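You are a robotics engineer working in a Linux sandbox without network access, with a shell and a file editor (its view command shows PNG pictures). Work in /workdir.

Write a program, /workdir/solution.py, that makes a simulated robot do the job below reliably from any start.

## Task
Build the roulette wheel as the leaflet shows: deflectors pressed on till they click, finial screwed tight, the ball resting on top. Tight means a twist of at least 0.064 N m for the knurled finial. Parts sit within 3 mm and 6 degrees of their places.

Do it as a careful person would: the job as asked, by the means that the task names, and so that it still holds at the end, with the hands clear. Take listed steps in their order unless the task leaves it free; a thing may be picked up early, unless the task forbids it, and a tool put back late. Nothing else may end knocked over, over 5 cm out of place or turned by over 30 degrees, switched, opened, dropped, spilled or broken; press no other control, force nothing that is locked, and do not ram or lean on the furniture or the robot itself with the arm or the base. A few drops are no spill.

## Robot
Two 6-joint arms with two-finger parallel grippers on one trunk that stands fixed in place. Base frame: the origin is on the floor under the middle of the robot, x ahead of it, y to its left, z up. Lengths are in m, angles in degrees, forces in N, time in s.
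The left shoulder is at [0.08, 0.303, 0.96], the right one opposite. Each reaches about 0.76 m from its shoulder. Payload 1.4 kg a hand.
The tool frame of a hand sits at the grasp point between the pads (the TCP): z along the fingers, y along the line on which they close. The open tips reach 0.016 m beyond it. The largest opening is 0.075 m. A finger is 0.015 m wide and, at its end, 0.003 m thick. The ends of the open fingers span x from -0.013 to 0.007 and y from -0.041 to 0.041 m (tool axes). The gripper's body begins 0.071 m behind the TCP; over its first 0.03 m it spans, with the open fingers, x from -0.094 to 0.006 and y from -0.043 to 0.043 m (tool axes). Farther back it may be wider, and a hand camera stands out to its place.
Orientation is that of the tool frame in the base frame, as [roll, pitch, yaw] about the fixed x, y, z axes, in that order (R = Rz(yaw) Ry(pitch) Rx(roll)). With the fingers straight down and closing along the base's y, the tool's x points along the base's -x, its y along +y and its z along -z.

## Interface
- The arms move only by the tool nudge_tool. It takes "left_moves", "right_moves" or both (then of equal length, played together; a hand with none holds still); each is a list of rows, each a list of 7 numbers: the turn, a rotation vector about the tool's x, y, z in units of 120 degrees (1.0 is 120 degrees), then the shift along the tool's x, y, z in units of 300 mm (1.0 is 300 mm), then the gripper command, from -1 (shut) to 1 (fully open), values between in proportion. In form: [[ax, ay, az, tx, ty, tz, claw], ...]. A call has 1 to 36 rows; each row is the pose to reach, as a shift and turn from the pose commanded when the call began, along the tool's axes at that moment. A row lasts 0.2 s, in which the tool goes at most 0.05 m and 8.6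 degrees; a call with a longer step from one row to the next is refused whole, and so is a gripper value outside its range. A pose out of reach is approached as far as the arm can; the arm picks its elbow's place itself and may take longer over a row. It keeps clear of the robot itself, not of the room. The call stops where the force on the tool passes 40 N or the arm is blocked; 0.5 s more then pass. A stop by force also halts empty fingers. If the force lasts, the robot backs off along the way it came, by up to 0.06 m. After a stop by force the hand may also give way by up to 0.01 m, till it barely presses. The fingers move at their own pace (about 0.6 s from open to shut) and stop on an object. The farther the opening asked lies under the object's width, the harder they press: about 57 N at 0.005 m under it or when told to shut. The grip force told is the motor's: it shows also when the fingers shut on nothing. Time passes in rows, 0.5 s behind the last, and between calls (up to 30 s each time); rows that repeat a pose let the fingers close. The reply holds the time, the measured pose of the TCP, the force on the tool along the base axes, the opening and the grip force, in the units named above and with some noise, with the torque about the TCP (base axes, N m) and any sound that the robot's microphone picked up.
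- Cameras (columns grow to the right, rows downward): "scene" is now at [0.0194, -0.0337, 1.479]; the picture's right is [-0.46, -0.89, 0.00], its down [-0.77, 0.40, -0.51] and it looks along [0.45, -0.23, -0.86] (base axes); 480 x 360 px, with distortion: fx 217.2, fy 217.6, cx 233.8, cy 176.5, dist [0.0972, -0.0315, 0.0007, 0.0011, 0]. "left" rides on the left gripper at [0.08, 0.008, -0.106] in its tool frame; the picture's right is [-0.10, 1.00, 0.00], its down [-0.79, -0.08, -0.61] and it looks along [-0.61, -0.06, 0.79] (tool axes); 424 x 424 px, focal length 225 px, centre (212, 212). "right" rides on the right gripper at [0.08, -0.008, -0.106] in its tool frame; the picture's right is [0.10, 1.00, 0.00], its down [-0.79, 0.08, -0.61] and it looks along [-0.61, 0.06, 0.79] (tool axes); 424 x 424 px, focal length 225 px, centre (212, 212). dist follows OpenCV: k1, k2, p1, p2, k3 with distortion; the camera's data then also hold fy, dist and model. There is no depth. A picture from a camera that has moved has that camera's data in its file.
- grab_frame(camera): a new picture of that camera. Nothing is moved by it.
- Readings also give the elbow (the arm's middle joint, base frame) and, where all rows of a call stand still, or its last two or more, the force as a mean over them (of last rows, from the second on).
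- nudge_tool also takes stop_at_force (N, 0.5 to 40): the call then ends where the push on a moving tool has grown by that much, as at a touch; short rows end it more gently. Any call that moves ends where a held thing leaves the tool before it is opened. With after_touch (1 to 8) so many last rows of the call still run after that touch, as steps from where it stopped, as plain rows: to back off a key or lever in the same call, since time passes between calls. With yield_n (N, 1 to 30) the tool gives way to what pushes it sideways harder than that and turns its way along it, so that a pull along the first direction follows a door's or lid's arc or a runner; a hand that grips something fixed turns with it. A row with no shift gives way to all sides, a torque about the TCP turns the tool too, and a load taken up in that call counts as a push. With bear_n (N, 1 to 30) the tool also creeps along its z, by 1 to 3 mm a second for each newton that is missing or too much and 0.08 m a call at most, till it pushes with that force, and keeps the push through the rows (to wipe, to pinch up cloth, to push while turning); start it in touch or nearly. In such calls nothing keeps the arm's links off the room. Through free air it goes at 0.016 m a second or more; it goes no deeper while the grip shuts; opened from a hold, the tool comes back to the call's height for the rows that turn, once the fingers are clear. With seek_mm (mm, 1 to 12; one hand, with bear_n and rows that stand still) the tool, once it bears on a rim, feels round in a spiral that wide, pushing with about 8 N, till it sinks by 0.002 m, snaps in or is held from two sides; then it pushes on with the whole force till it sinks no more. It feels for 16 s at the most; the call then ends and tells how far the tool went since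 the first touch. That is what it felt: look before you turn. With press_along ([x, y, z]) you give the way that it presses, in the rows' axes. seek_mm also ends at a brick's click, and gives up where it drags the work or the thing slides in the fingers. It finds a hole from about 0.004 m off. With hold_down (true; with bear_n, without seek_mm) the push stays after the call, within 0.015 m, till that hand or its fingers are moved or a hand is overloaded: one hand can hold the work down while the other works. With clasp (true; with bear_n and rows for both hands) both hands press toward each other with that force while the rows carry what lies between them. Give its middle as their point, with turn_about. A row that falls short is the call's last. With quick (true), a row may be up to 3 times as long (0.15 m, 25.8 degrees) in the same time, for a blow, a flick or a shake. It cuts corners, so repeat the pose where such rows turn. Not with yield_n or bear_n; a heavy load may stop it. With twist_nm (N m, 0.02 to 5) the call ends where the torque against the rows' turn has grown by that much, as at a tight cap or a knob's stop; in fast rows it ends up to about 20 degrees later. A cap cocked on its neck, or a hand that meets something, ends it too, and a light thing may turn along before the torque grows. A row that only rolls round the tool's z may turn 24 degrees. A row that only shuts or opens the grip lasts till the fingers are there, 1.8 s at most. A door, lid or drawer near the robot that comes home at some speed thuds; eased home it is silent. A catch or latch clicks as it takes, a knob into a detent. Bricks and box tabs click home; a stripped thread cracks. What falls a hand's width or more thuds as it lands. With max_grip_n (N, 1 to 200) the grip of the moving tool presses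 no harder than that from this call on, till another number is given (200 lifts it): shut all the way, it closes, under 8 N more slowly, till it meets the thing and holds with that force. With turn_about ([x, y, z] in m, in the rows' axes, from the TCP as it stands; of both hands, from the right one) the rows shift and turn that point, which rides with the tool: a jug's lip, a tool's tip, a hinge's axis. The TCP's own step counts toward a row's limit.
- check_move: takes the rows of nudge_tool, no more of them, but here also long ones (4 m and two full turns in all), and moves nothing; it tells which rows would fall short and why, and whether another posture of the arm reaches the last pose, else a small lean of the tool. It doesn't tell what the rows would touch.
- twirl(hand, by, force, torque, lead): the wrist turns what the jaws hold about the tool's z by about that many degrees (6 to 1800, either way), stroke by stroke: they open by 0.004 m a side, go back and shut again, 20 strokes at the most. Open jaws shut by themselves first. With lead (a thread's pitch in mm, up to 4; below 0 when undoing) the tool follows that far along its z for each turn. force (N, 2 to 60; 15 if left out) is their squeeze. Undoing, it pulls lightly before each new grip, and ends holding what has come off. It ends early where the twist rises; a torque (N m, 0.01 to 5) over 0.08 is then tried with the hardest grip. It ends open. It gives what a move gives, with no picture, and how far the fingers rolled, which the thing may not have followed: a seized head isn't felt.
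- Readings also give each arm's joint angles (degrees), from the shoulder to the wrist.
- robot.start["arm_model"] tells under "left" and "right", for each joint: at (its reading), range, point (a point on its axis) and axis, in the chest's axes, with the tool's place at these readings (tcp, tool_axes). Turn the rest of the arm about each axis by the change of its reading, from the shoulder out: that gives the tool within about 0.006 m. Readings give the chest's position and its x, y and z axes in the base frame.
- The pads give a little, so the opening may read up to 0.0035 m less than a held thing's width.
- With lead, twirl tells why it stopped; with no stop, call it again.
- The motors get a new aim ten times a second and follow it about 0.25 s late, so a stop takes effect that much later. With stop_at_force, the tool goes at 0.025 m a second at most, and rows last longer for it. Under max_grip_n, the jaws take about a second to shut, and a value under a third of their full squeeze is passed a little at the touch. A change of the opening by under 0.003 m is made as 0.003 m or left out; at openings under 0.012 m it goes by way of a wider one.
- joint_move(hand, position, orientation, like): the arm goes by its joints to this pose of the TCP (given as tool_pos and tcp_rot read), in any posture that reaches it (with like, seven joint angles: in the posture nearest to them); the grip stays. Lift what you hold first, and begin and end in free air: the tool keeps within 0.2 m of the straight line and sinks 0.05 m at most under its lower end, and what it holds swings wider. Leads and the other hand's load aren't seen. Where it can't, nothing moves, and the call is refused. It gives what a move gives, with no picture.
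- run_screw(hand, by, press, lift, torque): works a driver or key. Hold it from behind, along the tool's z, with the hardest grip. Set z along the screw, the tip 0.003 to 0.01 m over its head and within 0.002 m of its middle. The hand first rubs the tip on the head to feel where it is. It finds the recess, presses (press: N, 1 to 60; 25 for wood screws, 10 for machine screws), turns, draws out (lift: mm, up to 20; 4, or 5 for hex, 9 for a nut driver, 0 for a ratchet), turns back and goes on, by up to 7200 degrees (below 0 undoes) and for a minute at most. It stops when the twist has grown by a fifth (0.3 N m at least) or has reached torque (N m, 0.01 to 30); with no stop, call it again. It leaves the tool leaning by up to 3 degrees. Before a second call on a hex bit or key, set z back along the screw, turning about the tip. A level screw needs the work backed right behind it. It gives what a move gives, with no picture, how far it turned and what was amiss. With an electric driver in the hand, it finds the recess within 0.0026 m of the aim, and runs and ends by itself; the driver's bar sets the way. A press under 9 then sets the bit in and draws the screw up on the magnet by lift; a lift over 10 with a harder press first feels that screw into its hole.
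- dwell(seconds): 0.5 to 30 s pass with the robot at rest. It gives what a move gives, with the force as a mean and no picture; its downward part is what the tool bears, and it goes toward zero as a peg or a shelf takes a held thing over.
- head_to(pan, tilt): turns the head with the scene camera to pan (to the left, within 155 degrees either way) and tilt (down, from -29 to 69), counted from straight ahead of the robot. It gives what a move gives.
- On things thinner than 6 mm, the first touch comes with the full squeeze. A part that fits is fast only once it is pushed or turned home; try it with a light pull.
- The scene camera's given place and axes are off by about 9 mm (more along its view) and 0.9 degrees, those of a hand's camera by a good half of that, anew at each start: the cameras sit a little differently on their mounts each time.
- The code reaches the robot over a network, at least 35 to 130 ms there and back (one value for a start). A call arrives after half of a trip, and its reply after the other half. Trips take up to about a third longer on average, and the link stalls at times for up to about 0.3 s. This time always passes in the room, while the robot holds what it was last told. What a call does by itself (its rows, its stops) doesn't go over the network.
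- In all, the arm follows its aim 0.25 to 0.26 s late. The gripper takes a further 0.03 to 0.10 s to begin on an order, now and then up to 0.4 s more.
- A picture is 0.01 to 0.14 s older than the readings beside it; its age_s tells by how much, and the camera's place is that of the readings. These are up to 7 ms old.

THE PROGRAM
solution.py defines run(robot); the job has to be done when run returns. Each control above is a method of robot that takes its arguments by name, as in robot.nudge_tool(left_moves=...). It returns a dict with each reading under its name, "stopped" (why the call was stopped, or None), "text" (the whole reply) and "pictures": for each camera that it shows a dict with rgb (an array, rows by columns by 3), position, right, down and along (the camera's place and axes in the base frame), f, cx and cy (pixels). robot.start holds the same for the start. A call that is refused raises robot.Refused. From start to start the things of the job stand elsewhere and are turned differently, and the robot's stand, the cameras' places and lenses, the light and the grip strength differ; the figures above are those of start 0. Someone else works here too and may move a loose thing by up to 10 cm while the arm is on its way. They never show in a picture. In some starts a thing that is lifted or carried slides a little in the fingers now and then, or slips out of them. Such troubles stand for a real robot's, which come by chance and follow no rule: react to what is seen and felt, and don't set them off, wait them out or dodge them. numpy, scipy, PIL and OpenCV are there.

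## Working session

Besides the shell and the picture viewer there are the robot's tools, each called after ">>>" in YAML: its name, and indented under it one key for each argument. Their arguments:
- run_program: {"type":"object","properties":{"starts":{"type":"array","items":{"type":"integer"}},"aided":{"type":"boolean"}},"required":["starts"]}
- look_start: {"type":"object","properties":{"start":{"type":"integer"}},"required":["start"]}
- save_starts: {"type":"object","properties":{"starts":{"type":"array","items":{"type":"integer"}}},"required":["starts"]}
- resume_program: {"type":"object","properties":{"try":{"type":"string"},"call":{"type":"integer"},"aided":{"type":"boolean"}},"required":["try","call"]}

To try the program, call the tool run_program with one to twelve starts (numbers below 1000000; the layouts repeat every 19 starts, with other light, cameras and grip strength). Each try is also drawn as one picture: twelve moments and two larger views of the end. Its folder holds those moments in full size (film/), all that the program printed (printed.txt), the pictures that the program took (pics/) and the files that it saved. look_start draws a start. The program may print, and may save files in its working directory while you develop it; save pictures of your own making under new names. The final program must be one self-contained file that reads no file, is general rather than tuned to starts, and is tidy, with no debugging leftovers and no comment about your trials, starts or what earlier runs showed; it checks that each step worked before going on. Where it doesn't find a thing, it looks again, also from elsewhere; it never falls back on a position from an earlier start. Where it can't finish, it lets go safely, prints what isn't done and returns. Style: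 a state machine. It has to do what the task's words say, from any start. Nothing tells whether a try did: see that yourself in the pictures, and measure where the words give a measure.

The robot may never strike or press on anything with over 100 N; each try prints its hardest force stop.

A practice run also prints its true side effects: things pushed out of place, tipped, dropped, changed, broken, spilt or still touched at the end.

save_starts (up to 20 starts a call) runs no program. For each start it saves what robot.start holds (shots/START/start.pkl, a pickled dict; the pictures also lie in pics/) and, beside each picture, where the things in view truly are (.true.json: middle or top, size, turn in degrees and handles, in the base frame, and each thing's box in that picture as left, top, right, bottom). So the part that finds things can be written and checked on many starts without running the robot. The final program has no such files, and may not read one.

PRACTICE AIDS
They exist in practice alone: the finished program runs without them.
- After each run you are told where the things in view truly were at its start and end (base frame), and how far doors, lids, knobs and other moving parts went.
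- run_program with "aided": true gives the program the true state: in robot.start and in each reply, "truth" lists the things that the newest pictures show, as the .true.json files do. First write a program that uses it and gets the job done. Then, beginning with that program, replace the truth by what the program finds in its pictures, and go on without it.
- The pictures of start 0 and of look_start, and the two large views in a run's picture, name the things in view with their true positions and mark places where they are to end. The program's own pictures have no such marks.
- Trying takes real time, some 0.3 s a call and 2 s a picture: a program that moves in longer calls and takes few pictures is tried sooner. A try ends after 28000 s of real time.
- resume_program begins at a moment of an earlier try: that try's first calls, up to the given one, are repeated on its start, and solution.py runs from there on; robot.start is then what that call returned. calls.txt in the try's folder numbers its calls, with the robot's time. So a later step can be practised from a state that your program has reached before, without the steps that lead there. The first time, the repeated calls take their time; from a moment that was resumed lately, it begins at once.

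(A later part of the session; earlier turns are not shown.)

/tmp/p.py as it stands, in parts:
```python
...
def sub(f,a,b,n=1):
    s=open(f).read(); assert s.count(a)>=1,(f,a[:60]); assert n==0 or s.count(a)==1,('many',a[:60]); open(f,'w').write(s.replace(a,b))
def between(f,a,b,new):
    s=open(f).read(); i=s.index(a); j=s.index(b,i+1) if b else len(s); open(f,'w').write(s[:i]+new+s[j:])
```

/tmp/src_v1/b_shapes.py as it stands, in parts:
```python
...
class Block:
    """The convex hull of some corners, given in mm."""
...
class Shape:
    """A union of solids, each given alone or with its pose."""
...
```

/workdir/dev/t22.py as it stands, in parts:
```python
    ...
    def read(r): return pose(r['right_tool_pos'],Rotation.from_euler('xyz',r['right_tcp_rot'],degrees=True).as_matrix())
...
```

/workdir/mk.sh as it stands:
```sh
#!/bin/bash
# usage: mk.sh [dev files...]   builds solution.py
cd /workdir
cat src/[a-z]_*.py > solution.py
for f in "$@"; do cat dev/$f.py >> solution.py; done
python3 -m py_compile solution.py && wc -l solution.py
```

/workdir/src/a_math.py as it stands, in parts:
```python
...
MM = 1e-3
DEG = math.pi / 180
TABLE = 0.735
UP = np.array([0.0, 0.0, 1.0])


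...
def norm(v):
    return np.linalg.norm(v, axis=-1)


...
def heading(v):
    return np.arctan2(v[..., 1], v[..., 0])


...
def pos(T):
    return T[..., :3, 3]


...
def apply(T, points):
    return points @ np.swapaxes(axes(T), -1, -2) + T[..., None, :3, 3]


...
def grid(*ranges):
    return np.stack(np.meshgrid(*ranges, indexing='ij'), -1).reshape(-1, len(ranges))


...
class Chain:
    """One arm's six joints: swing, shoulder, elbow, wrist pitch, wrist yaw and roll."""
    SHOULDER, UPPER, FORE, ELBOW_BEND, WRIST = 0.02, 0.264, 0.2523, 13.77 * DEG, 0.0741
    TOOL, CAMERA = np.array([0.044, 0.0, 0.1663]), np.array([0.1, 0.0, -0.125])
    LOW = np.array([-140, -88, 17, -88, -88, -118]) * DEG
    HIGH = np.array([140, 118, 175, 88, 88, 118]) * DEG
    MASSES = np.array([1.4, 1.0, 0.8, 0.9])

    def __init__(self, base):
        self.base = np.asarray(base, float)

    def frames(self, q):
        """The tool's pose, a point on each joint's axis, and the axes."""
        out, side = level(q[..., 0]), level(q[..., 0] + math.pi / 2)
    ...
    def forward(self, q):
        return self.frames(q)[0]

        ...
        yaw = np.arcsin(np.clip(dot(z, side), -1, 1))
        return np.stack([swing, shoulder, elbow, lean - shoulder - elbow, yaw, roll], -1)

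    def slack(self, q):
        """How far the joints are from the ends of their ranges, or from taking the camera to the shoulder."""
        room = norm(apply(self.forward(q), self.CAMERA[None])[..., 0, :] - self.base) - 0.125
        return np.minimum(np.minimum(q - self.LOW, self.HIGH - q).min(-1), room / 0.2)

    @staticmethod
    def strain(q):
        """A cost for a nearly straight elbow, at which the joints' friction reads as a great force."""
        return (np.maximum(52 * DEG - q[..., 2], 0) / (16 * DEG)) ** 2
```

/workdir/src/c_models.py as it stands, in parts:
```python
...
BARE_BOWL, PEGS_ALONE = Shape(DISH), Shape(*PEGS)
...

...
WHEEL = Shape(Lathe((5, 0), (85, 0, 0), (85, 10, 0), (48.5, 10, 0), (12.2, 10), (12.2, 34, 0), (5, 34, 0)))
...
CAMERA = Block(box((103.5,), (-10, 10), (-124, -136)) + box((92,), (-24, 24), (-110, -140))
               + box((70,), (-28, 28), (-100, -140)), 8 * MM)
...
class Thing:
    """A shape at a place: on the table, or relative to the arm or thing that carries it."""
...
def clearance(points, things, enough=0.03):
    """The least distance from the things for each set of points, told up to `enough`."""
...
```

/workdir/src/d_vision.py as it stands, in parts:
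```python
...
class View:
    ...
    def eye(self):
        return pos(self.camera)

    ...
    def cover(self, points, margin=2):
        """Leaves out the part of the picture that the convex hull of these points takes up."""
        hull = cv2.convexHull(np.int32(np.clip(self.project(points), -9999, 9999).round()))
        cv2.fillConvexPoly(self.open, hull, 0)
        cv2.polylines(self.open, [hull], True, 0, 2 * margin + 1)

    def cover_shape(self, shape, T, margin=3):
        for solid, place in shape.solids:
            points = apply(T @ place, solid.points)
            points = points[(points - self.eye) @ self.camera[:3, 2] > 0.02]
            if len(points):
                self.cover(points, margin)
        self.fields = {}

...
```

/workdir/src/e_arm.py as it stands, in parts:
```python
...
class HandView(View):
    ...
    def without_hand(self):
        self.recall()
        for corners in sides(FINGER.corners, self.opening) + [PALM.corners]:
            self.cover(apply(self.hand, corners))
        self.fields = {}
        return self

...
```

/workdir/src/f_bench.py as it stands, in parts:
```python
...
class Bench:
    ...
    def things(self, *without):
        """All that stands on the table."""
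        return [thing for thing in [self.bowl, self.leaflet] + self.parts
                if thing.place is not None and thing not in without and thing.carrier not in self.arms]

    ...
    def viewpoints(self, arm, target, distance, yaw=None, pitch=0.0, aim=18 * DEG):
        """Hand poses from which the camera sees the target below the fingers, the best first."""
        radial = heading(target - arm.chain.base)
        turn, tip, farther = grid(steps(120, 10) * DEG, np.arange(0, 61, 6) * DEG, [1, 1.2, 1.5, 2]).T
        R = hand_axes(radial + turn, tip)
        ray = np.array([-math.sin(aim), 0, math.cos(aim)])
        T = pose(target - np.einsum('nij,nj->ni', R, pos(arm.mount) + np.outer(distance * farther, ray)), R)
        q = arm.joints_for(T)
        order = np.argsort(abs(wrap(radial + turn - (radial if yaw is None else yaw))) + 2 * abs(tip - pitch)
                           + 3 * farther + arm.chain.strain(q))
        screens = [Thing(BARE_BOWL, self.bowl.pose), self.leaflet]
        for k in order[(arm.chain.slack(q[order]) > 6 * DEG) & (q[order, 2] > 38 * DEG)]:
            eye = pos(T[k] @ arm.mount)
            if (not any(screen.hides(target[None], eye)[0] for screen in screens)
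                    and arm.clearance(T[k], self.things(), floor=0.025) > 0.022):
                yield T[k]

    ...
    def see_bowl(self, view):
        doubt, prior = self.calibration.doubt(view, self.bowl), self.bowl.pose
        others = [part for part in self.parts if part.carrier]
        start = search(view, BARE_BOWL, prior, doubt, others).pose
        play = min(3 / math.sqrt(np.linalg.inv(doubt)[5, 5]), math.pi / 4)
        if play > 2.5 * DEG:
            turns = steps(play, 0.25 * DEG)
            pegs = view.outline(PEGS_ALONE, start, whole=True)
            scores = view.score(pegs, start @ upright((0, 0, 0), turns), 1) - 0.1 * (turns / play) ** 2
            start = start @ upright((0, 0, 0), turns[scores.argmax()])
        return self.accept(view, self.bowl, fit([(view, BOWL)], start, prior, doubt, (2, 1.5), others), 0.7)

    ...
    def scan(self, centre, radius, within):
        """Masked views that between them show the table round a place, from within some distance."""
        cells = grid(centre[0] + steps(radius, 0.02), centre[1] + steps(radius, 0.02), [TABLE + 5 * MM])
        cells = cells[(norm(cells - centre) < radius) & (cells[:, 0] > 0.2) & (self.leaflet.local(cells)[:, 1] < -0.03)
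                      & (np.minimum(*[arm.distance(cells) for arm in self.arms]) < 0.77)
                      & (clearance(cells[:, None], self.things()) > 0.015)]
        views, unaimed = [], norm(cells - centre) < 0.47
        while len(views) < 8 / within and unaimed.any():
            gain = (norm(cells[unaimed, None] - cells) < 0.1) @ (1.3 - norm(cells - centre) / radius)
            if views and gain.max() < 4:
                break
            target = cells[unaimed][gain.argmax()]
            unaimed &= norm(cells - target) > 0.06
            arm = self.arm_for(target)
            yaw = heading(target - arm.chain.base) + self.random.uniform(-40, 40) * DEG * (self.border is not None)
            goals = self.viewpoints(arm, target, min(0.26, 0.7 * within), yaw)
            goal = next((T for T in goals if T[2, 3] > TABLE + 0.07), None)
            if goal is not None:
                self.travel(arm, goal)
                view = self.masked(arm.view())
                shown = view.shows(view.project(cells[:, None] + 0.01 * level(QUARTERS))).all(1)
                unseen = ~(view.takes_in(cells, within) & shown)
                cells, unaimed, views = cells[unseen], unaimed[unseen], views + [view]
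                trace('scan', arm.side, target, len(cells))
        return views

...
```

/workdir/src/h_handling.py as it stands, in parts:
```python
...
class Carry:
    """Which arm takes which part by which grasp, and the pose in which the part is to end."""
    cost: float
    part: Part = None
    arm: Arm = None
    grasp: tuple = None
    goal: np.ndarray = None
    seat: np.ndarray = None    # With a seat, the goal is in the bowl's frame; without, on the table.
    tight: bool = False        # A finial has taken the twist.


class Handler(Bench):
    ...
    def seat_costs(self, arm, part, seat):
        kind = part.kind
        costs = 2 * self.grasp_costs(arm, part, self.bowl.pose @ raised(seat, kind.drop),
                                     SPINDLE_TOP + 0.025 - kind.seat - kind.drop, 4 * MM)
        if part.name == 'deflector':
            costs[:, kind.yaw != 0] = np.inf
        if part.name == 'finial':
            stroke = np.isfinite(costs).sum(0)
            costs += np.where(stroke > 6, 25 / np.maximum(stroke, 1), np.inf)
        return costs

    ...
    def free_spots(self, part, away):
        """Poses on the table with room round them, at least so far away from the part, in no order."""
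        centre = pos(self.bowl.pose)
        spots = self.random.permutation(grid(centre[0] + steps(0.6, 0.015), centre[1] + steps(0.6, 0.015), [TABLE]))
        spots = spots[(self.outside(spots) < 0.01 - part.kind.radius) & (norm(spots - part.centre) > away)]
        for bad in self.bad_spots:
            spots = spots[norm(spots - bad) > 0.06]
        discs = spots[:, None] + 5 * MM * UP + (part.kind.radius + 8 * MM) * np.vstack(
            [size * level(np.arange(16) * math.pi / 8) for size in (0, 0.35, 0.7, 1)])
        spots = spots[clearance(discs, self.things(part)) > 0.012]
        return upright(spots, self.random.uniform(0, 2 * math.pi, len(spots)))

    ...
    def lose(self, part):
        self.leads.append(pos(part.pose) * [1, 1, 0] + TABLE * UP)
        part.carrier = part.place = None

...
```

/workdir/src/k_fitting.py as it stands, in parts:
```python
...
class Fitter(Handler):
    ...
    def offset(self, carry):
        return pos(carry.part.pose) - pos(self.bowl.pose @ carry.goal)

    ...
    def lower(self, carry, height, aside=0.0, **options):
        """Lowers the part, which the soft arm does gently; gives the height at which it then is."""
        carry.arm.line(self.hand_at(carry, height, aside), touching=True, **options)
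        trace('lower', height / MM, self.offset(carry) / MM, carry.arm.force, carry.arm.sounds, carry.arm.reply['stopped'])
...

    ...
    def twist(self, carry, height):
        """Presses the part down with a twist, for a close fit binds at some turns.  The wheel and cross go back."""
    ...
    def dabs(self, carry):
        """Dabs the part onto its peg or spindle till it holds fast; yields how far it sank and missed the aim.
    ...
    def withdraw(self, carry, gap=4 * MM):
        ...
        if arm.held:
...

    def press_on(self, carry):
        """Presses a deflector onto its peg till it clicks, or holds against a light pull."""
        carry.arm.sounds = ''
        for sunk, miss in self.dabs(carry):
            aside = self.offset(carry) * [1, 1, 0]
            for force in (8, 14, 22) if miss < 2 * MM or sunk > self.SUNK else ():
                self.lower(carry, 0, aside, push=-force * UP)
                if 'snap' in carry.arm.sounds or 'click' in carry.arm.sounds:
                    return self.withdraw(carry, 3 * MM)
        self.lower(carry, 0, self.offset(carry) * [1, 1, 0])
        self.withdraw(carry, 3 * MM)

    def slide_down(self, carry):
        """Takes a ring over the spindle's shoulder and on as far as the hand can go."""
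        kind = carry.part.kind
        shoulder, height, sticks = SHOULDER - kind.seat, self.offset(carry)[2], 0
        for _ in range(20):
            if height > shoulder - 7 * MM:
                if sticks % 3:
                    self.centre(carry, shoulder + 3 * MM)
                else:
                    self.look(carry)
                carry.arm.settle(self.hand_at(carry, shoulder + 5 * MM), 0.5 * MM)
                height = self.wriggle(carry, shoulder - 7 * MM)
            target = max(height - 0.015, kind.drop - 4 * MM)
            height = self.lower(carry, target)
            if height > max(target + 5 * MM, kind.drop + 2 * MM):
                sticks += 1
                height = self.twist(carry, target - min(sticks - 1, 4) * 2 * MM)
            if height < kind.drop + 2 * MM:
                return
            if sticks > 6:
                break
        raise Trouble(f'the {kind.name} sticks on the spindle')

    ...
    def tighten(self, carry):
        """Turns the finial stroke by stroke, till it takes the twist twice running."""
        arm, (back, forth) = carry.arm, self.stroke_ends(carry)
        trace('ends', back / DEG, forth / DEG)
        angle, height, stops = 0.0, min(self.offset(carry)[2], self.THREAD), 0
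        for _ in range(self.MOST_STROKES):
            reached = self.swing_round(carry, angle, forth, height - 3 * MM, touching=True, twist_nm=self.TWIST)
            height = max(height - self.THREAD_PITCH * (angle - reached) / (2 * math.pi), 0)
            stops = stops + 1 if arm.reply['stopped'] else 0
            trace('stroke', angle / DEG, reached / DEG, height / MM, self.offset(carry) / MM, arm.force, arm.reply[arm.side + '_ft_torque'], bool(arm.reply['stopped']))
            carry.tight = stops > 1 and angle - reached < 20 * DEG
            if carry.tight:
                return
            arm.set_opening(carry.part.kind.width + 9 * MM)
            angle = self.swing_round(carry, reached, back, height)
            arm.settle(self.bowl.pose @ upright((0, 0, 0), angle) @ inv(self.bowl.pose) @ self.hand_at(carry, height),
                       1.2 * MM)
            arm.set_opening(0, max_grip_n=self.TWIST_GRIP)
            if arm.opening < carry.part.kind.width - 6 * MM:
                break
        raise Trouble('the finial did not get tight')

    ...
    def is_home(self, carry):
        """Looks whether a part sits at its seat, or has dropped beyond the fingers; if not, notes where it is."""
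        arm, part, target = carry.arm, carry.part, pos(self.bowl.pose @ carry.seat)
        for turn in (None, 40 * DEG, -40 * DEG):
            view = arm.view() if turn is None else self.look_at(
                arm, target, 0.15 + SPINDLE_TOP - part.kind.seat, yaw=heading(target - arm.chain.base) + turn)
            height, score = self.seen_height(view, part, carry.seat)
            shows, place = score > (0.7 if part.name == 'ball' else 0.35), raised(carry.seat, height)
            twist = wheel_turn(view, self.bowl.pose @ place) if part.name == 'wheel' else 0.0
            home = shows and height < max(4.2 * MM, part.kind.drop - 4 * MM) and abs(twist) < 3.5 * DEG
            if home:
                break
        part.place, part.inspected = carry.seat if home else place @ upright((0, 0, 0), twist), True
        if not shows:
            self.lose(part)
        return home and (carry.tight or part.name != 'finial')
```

```bash
cd /workdir; sed -n '/^class Block/,/^class Ball/p' src/b_shapes.py | head -50; python3 - <<'E'
exec(open('dev/p.py').read())
f='src/a_math.py'
sub(f,"""    TOOL, CAMERA = np.array([0.044, 0.0, 0.1663]), np.array([0.1, 0.0, -0.125])
""","""    TOOL, CAMERA = np.array([0.044, 0.0, 0.1663]), np.array([0.1, 0.0, -0.125])
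    PALM = grid([-0.094, 0.006], [-0.046, 0.046], [-0.06])
""")
between(f,"    def slack(self, q):","    @staticmethod",'''    def slack(self, q):
        """How far the joints are from the ends of their ranges, or from taking the hand to the robot's body.

        The camera also keeps out of the space right above the plate, from where it would see nothing else.
        """
        points = apply(self.forward(q), np.vstack([self.CAMERA, self.PALM]))
        beyond = np.stack([points[..., 0], abs(points[..., 1]), points[..., 2]], -1) - PLATE_CORNER
        room = np.min([norm(points[..., 0, :] - self.base) - 0.125, beyond[..., 1:, :].max(-1).min(-1) - 0.018,
                       (beyond[..., 0, :] - 0.08 * UP).max(-1) - 0.03], 0)
        return np.minimum(np.minimum(q - self.LOW, self.HIGH - q).min(-1), room / 0.2)

''')
sub(f,"""TABLE = 0.735
""","""TABLE = 0.735
PLATE_CORNER = np.array([0.16, 0.44, 0.85])    # of the plate on which the arms stand
""")
f='src/c_models.py'
sub(f,"""
SPACER = """,""" PLATE = Thing
SPACER = """)
sub(f,""" PLATE = Thing
""","""PLATE = Shape(Block(grid([-1, 1], [-1, 1], [0.97, 1]) * PLATE_CORNER / MM, 0.02))

""")
f='src/e_arm.py'
sub(f,"""            self.cover(apply(self.hand, corners))
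        self.fields = {}
""","""            self.cover(apply(self.hand, corners))
        self.cover_shape(PLATE, np.eye(4))
""")
f='src/f_bench.py'
sub(f,"screens = [Thing(BARE_BOWL, self.bowl.pose), self.leaflet]","screens = [Thing(BARE_BOWL, self.bowl.pose), Thing(PLATE, np.eye(4)), self.leaflet]")
sub(f,"(2, 1.5), others), 0.7)","(2, 1.5), others), 0.6)")
sub(f,"(cells[:, 0] > 0.2)","(cells[:, 0] > 0.18)")
f='src/h_handling.py'
sub(f,"tight: bool = False        # A finial has taken the twist.","fast: bool = False         # A deflector has clicked, or a finial has taken the twist.")
sub(f,"""        if part.name == 'deflector':
            costs[:, kind.yaw != 0] = np.inf
""","""        costs += 6 * np.maximum(kind.pitch - 30 * DEG, 0)
        if part.name == 'deflector':
            eyes = pos(self.bowl.pose @ seat @ kind.grasps @ arm.mount)[..., :2] - pos(self.bowl.pose)[:2]
            (x, y), behind = pos(self.bowl.pose @ seat)[:2] - pos(self.bowl.pose)[:2], kind.pitch > 20 * DEG
            costs += 2 * behind * (abs(heading(-eyes @ [[x, -y], [y, x]])) < 25 * DEG)    # the spindle hides it
""")
sub(f,"""        for bad in self.bad_spots:
            spots = spots[norm(spots - bad) > 0.06]
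""","""        missed = [place for other in self.parts if other.place is None for place in self.mistaken.get(other.kind, [])]
        for bad in self.bad_spots + missed:
            spots = spots[norm(spots - bad) > 0.05 + part.kind.radius]
""")
sub(f,"""        spots = spots[clearance(discs, self.things(part)) > 0.012]
""","""        spots = spots[(clearance(discs, self.things(part)) > 0.012)
                      & (clearance(spots[:, None] + 0.02 * UP, [self.leaflet], 0.08) > 0.07)]
""")
f='src/k_fitting.py'
sub(f,"carry.tight","carry.fast",0)
between(f,"    def press_on(self","    def slide_down(",'''    def press(self, carry):
        """Presses a deflector down harder and harder; tells whether it clicked."""
        aside = self.offset(carry) * [1, 1, 0]
        for force in (8, 14, 22):
            self.lower(carry, 0, aside, push=-force * UP)
            carry.fast = 'snap' in carry.arm.sounds or 'click' in carry.arm.sounds
            if carry.fast:
                break
        return carry.fast

    def press_on(self, carry):
        """Presses a deflector onto its peg till it clicks, or holds against a light pull."""
        carry.arm.sounds = ''
        if not any((miss < 2 * MM or sunk > self.SUNK) and self.press(carry) for sunk, miss in self.dabs(carry)):
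            self.press(carry)
        self.withdraw(carry, 3 * MM)

''')
sub(f,"""                sticks += 1
                height = self.twist(carry, target - min(sticks - 1, 4) * 2 * MM)
""","""                sticks += 1
                if kind.copies == 36 or height < shoulder - 7 * MM:
                    height = self.twist(carry, target - min(sticks - 1, 4) * 2 * MM)
""")
sub(f,"""            home = shows and height < max(4.2 * MM, part.kind.drop - 4 * MM) and abs(twist) < 3.5 * DEG
""","""            low = height < max(4.2 * MM, part.kind.drop - 4 * MM) and abs(twist) < 3.5 * DEG
            home = shows or carry.fast if part.name == 'deflector' else shows and low
""")
sub(f,"""        if not shows:
            self.lose(part)""","""        if not (shows or home):
            self.lose(part)""")
E
sed -n '/def seat_costs/,/def plan_fitting/p' src/h_handling.py; sed -n 1,22p src/c_models.py
```

```text
class Block:
    """The convex hull of some corners, given in mm."""

    def __init__(self, corners, spacing=4 * MM):
        hull = ConvexHull(np.array(corners, float) * MM)
        self.corners = hull.points
        self.planes = np.unique(hull.equations.round(6), axis=0)
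        self.creases = [hull.points[np.delete(hull.simplices[face], k)]
                        for face, others in enumerate(hull.neighbors) for k, other in enumerate(others)
                        if other > face and hull.equations[face, :3] @ hull.equations[other, :3] < 0.97]
        self.points = np.vstack([self.corners, self.edges(None, spacing)[:, :3]])

    def distance(self, p):
        return (p @ self.planes[:, :3].T + self.planes[:, 3]).max(-1)

    def edges(self, eye, spacing):
        return np.vstack([line_edge(a, b, spacing) for a, b in self.creases])


class Ball:
    def seat_costs(self, arm, part, seat):
        kind = part.kind
        costs = 2 * self.grasp_costs(arm, part, self.bowl.pose @ raised(seat, kind.drop),
                                     SPINDLE_TOP + 0.025 - kind.seat - kind.drop, 4 * MM)
        costs += 6 * np.maximum(kind.pitch - 30 * DEG, 0)
        if part.name == 'deflector':
            eyes = pos(self.bowl.pose @ seat @ kind.grasps @ arm.mount)[..., :2] - pos(self.bowl.pose)[:2]
            (x, y), behind = pos(self.bowl.pose @ seat)[:2] - pos(self.bowl.pose)[:2], kind.pitch > 20 * DEG
            costs += 2 * behind * (abs(heading(-eyes @ [[x, -y], [y, x]])) < 25 * DEG)    # the spindle hides it
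        if part.name == 'finial':
            stroke = np.isfinite(costs).sum(0)
            costs += np.where(stroke > 6, 25 / np.maximum(stroke, 1), np.inf)
        return costs

    def plan_fitting(self, part, seat, takes, gives):


# ----------------------------------------------------------------- the kit, the leaflet, the hand

QUARTERS = np.arange(4) * math.pi / 2
PEG_RADIUS, PEG_BASE, SHOULDER, SPINDLE_TOP = 104 * MM, 50.4 * MM, 113 * MM, 124 * MM

DISH = Lathe((0, 0), (120, 0), (136, 15), (139, 40), (139, 60), (132, 65), (124.2, 62, 1),
             (122, 53), (87.5, 43.8, -1), (87.5, 8), (0, 8), sides=False)
SPINDLE = Lathe((0, 8), (5, 8), (5, 112), (3, 114), (3, 124), (0, 124), sides=False)
PEGS = [(Lathe((0, -1), (5.55, -1), (5.55, 0, 0), (0, 0)), pose(PEG_RADIUS * level(a) + PEG_BASE * UP))
        for a in QUARTERS]
BOWL = Shape(DISH, SPINDLE, *PEGS)
BARE_BOWL, PEGS_ALONE = Shape(DISH), Shape(*PEGS)
LEAFLET = Shape(Block(box((-210, 210), (-96.5, 96.5), (0,)) + box((-210, 210), (56.5,), (265,)), 0.02))
PLATE = Shape(Block(grid([-1, 1], [-1, 1], [0.97, 1]) * PLATE_CORNER / MM, 0.02))

SPACER = Shape(Lathe((5.1, 0), (11.1, 0, 0), (11.2, 11.8, 0), (5.1, 11.4, -1)))
BEARING = Shape(Lathe((5, 0), (15.2, 0), (15.2, 10, 0), (11.9, 10, 0), (7.4, 10, 0), (4.9, 9.4, 0)))
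WHEEL = Shape(Lathe((5, 0), (85, 0, 0), (85, 10, 0), (48.5, 10, 0), (12.2, 10), (12.2, 34, 0), (5, 34, 0)))
CONE = Shape(Lathe((12.3, 0), (49, 0), (49, 2, 0), (18.3, 16, 0), (17.3, 28, 0), (12.3, 28, 0)))
TURRET = Shape(Lathe((5.2, 0), (18, 0, 0), (18, 2, 0), (10.7, 7.4, 0), (10.7, 21), (14.2, 23.5), (14.2, 25, 0),
```

```bash
cd /workdir && ./mk.sh dbg && python3 dev/names.py; wc -l src/*.py solution.py; ls; ls tries 2>/dev/null | tail -5
```

```text
2273 solution.py
unused land
long 581
long 1703
   209 src/a_math.py
     4 src/a_trace.py
   154 src/b_shapes.py
   204 src/c_models.py
   354 src/d_vision.py
   284 src/e_arm.py
   345 src/f_bench.py
   261 src/h_handling.py
   253 src/k_fitting.py
   153 src/z_machine.py
  2273 solution.py
  4494 total
__pycache__
dev
layouts.txt
mk.sh
pics
runs
shots
solution.py
src
start0
```

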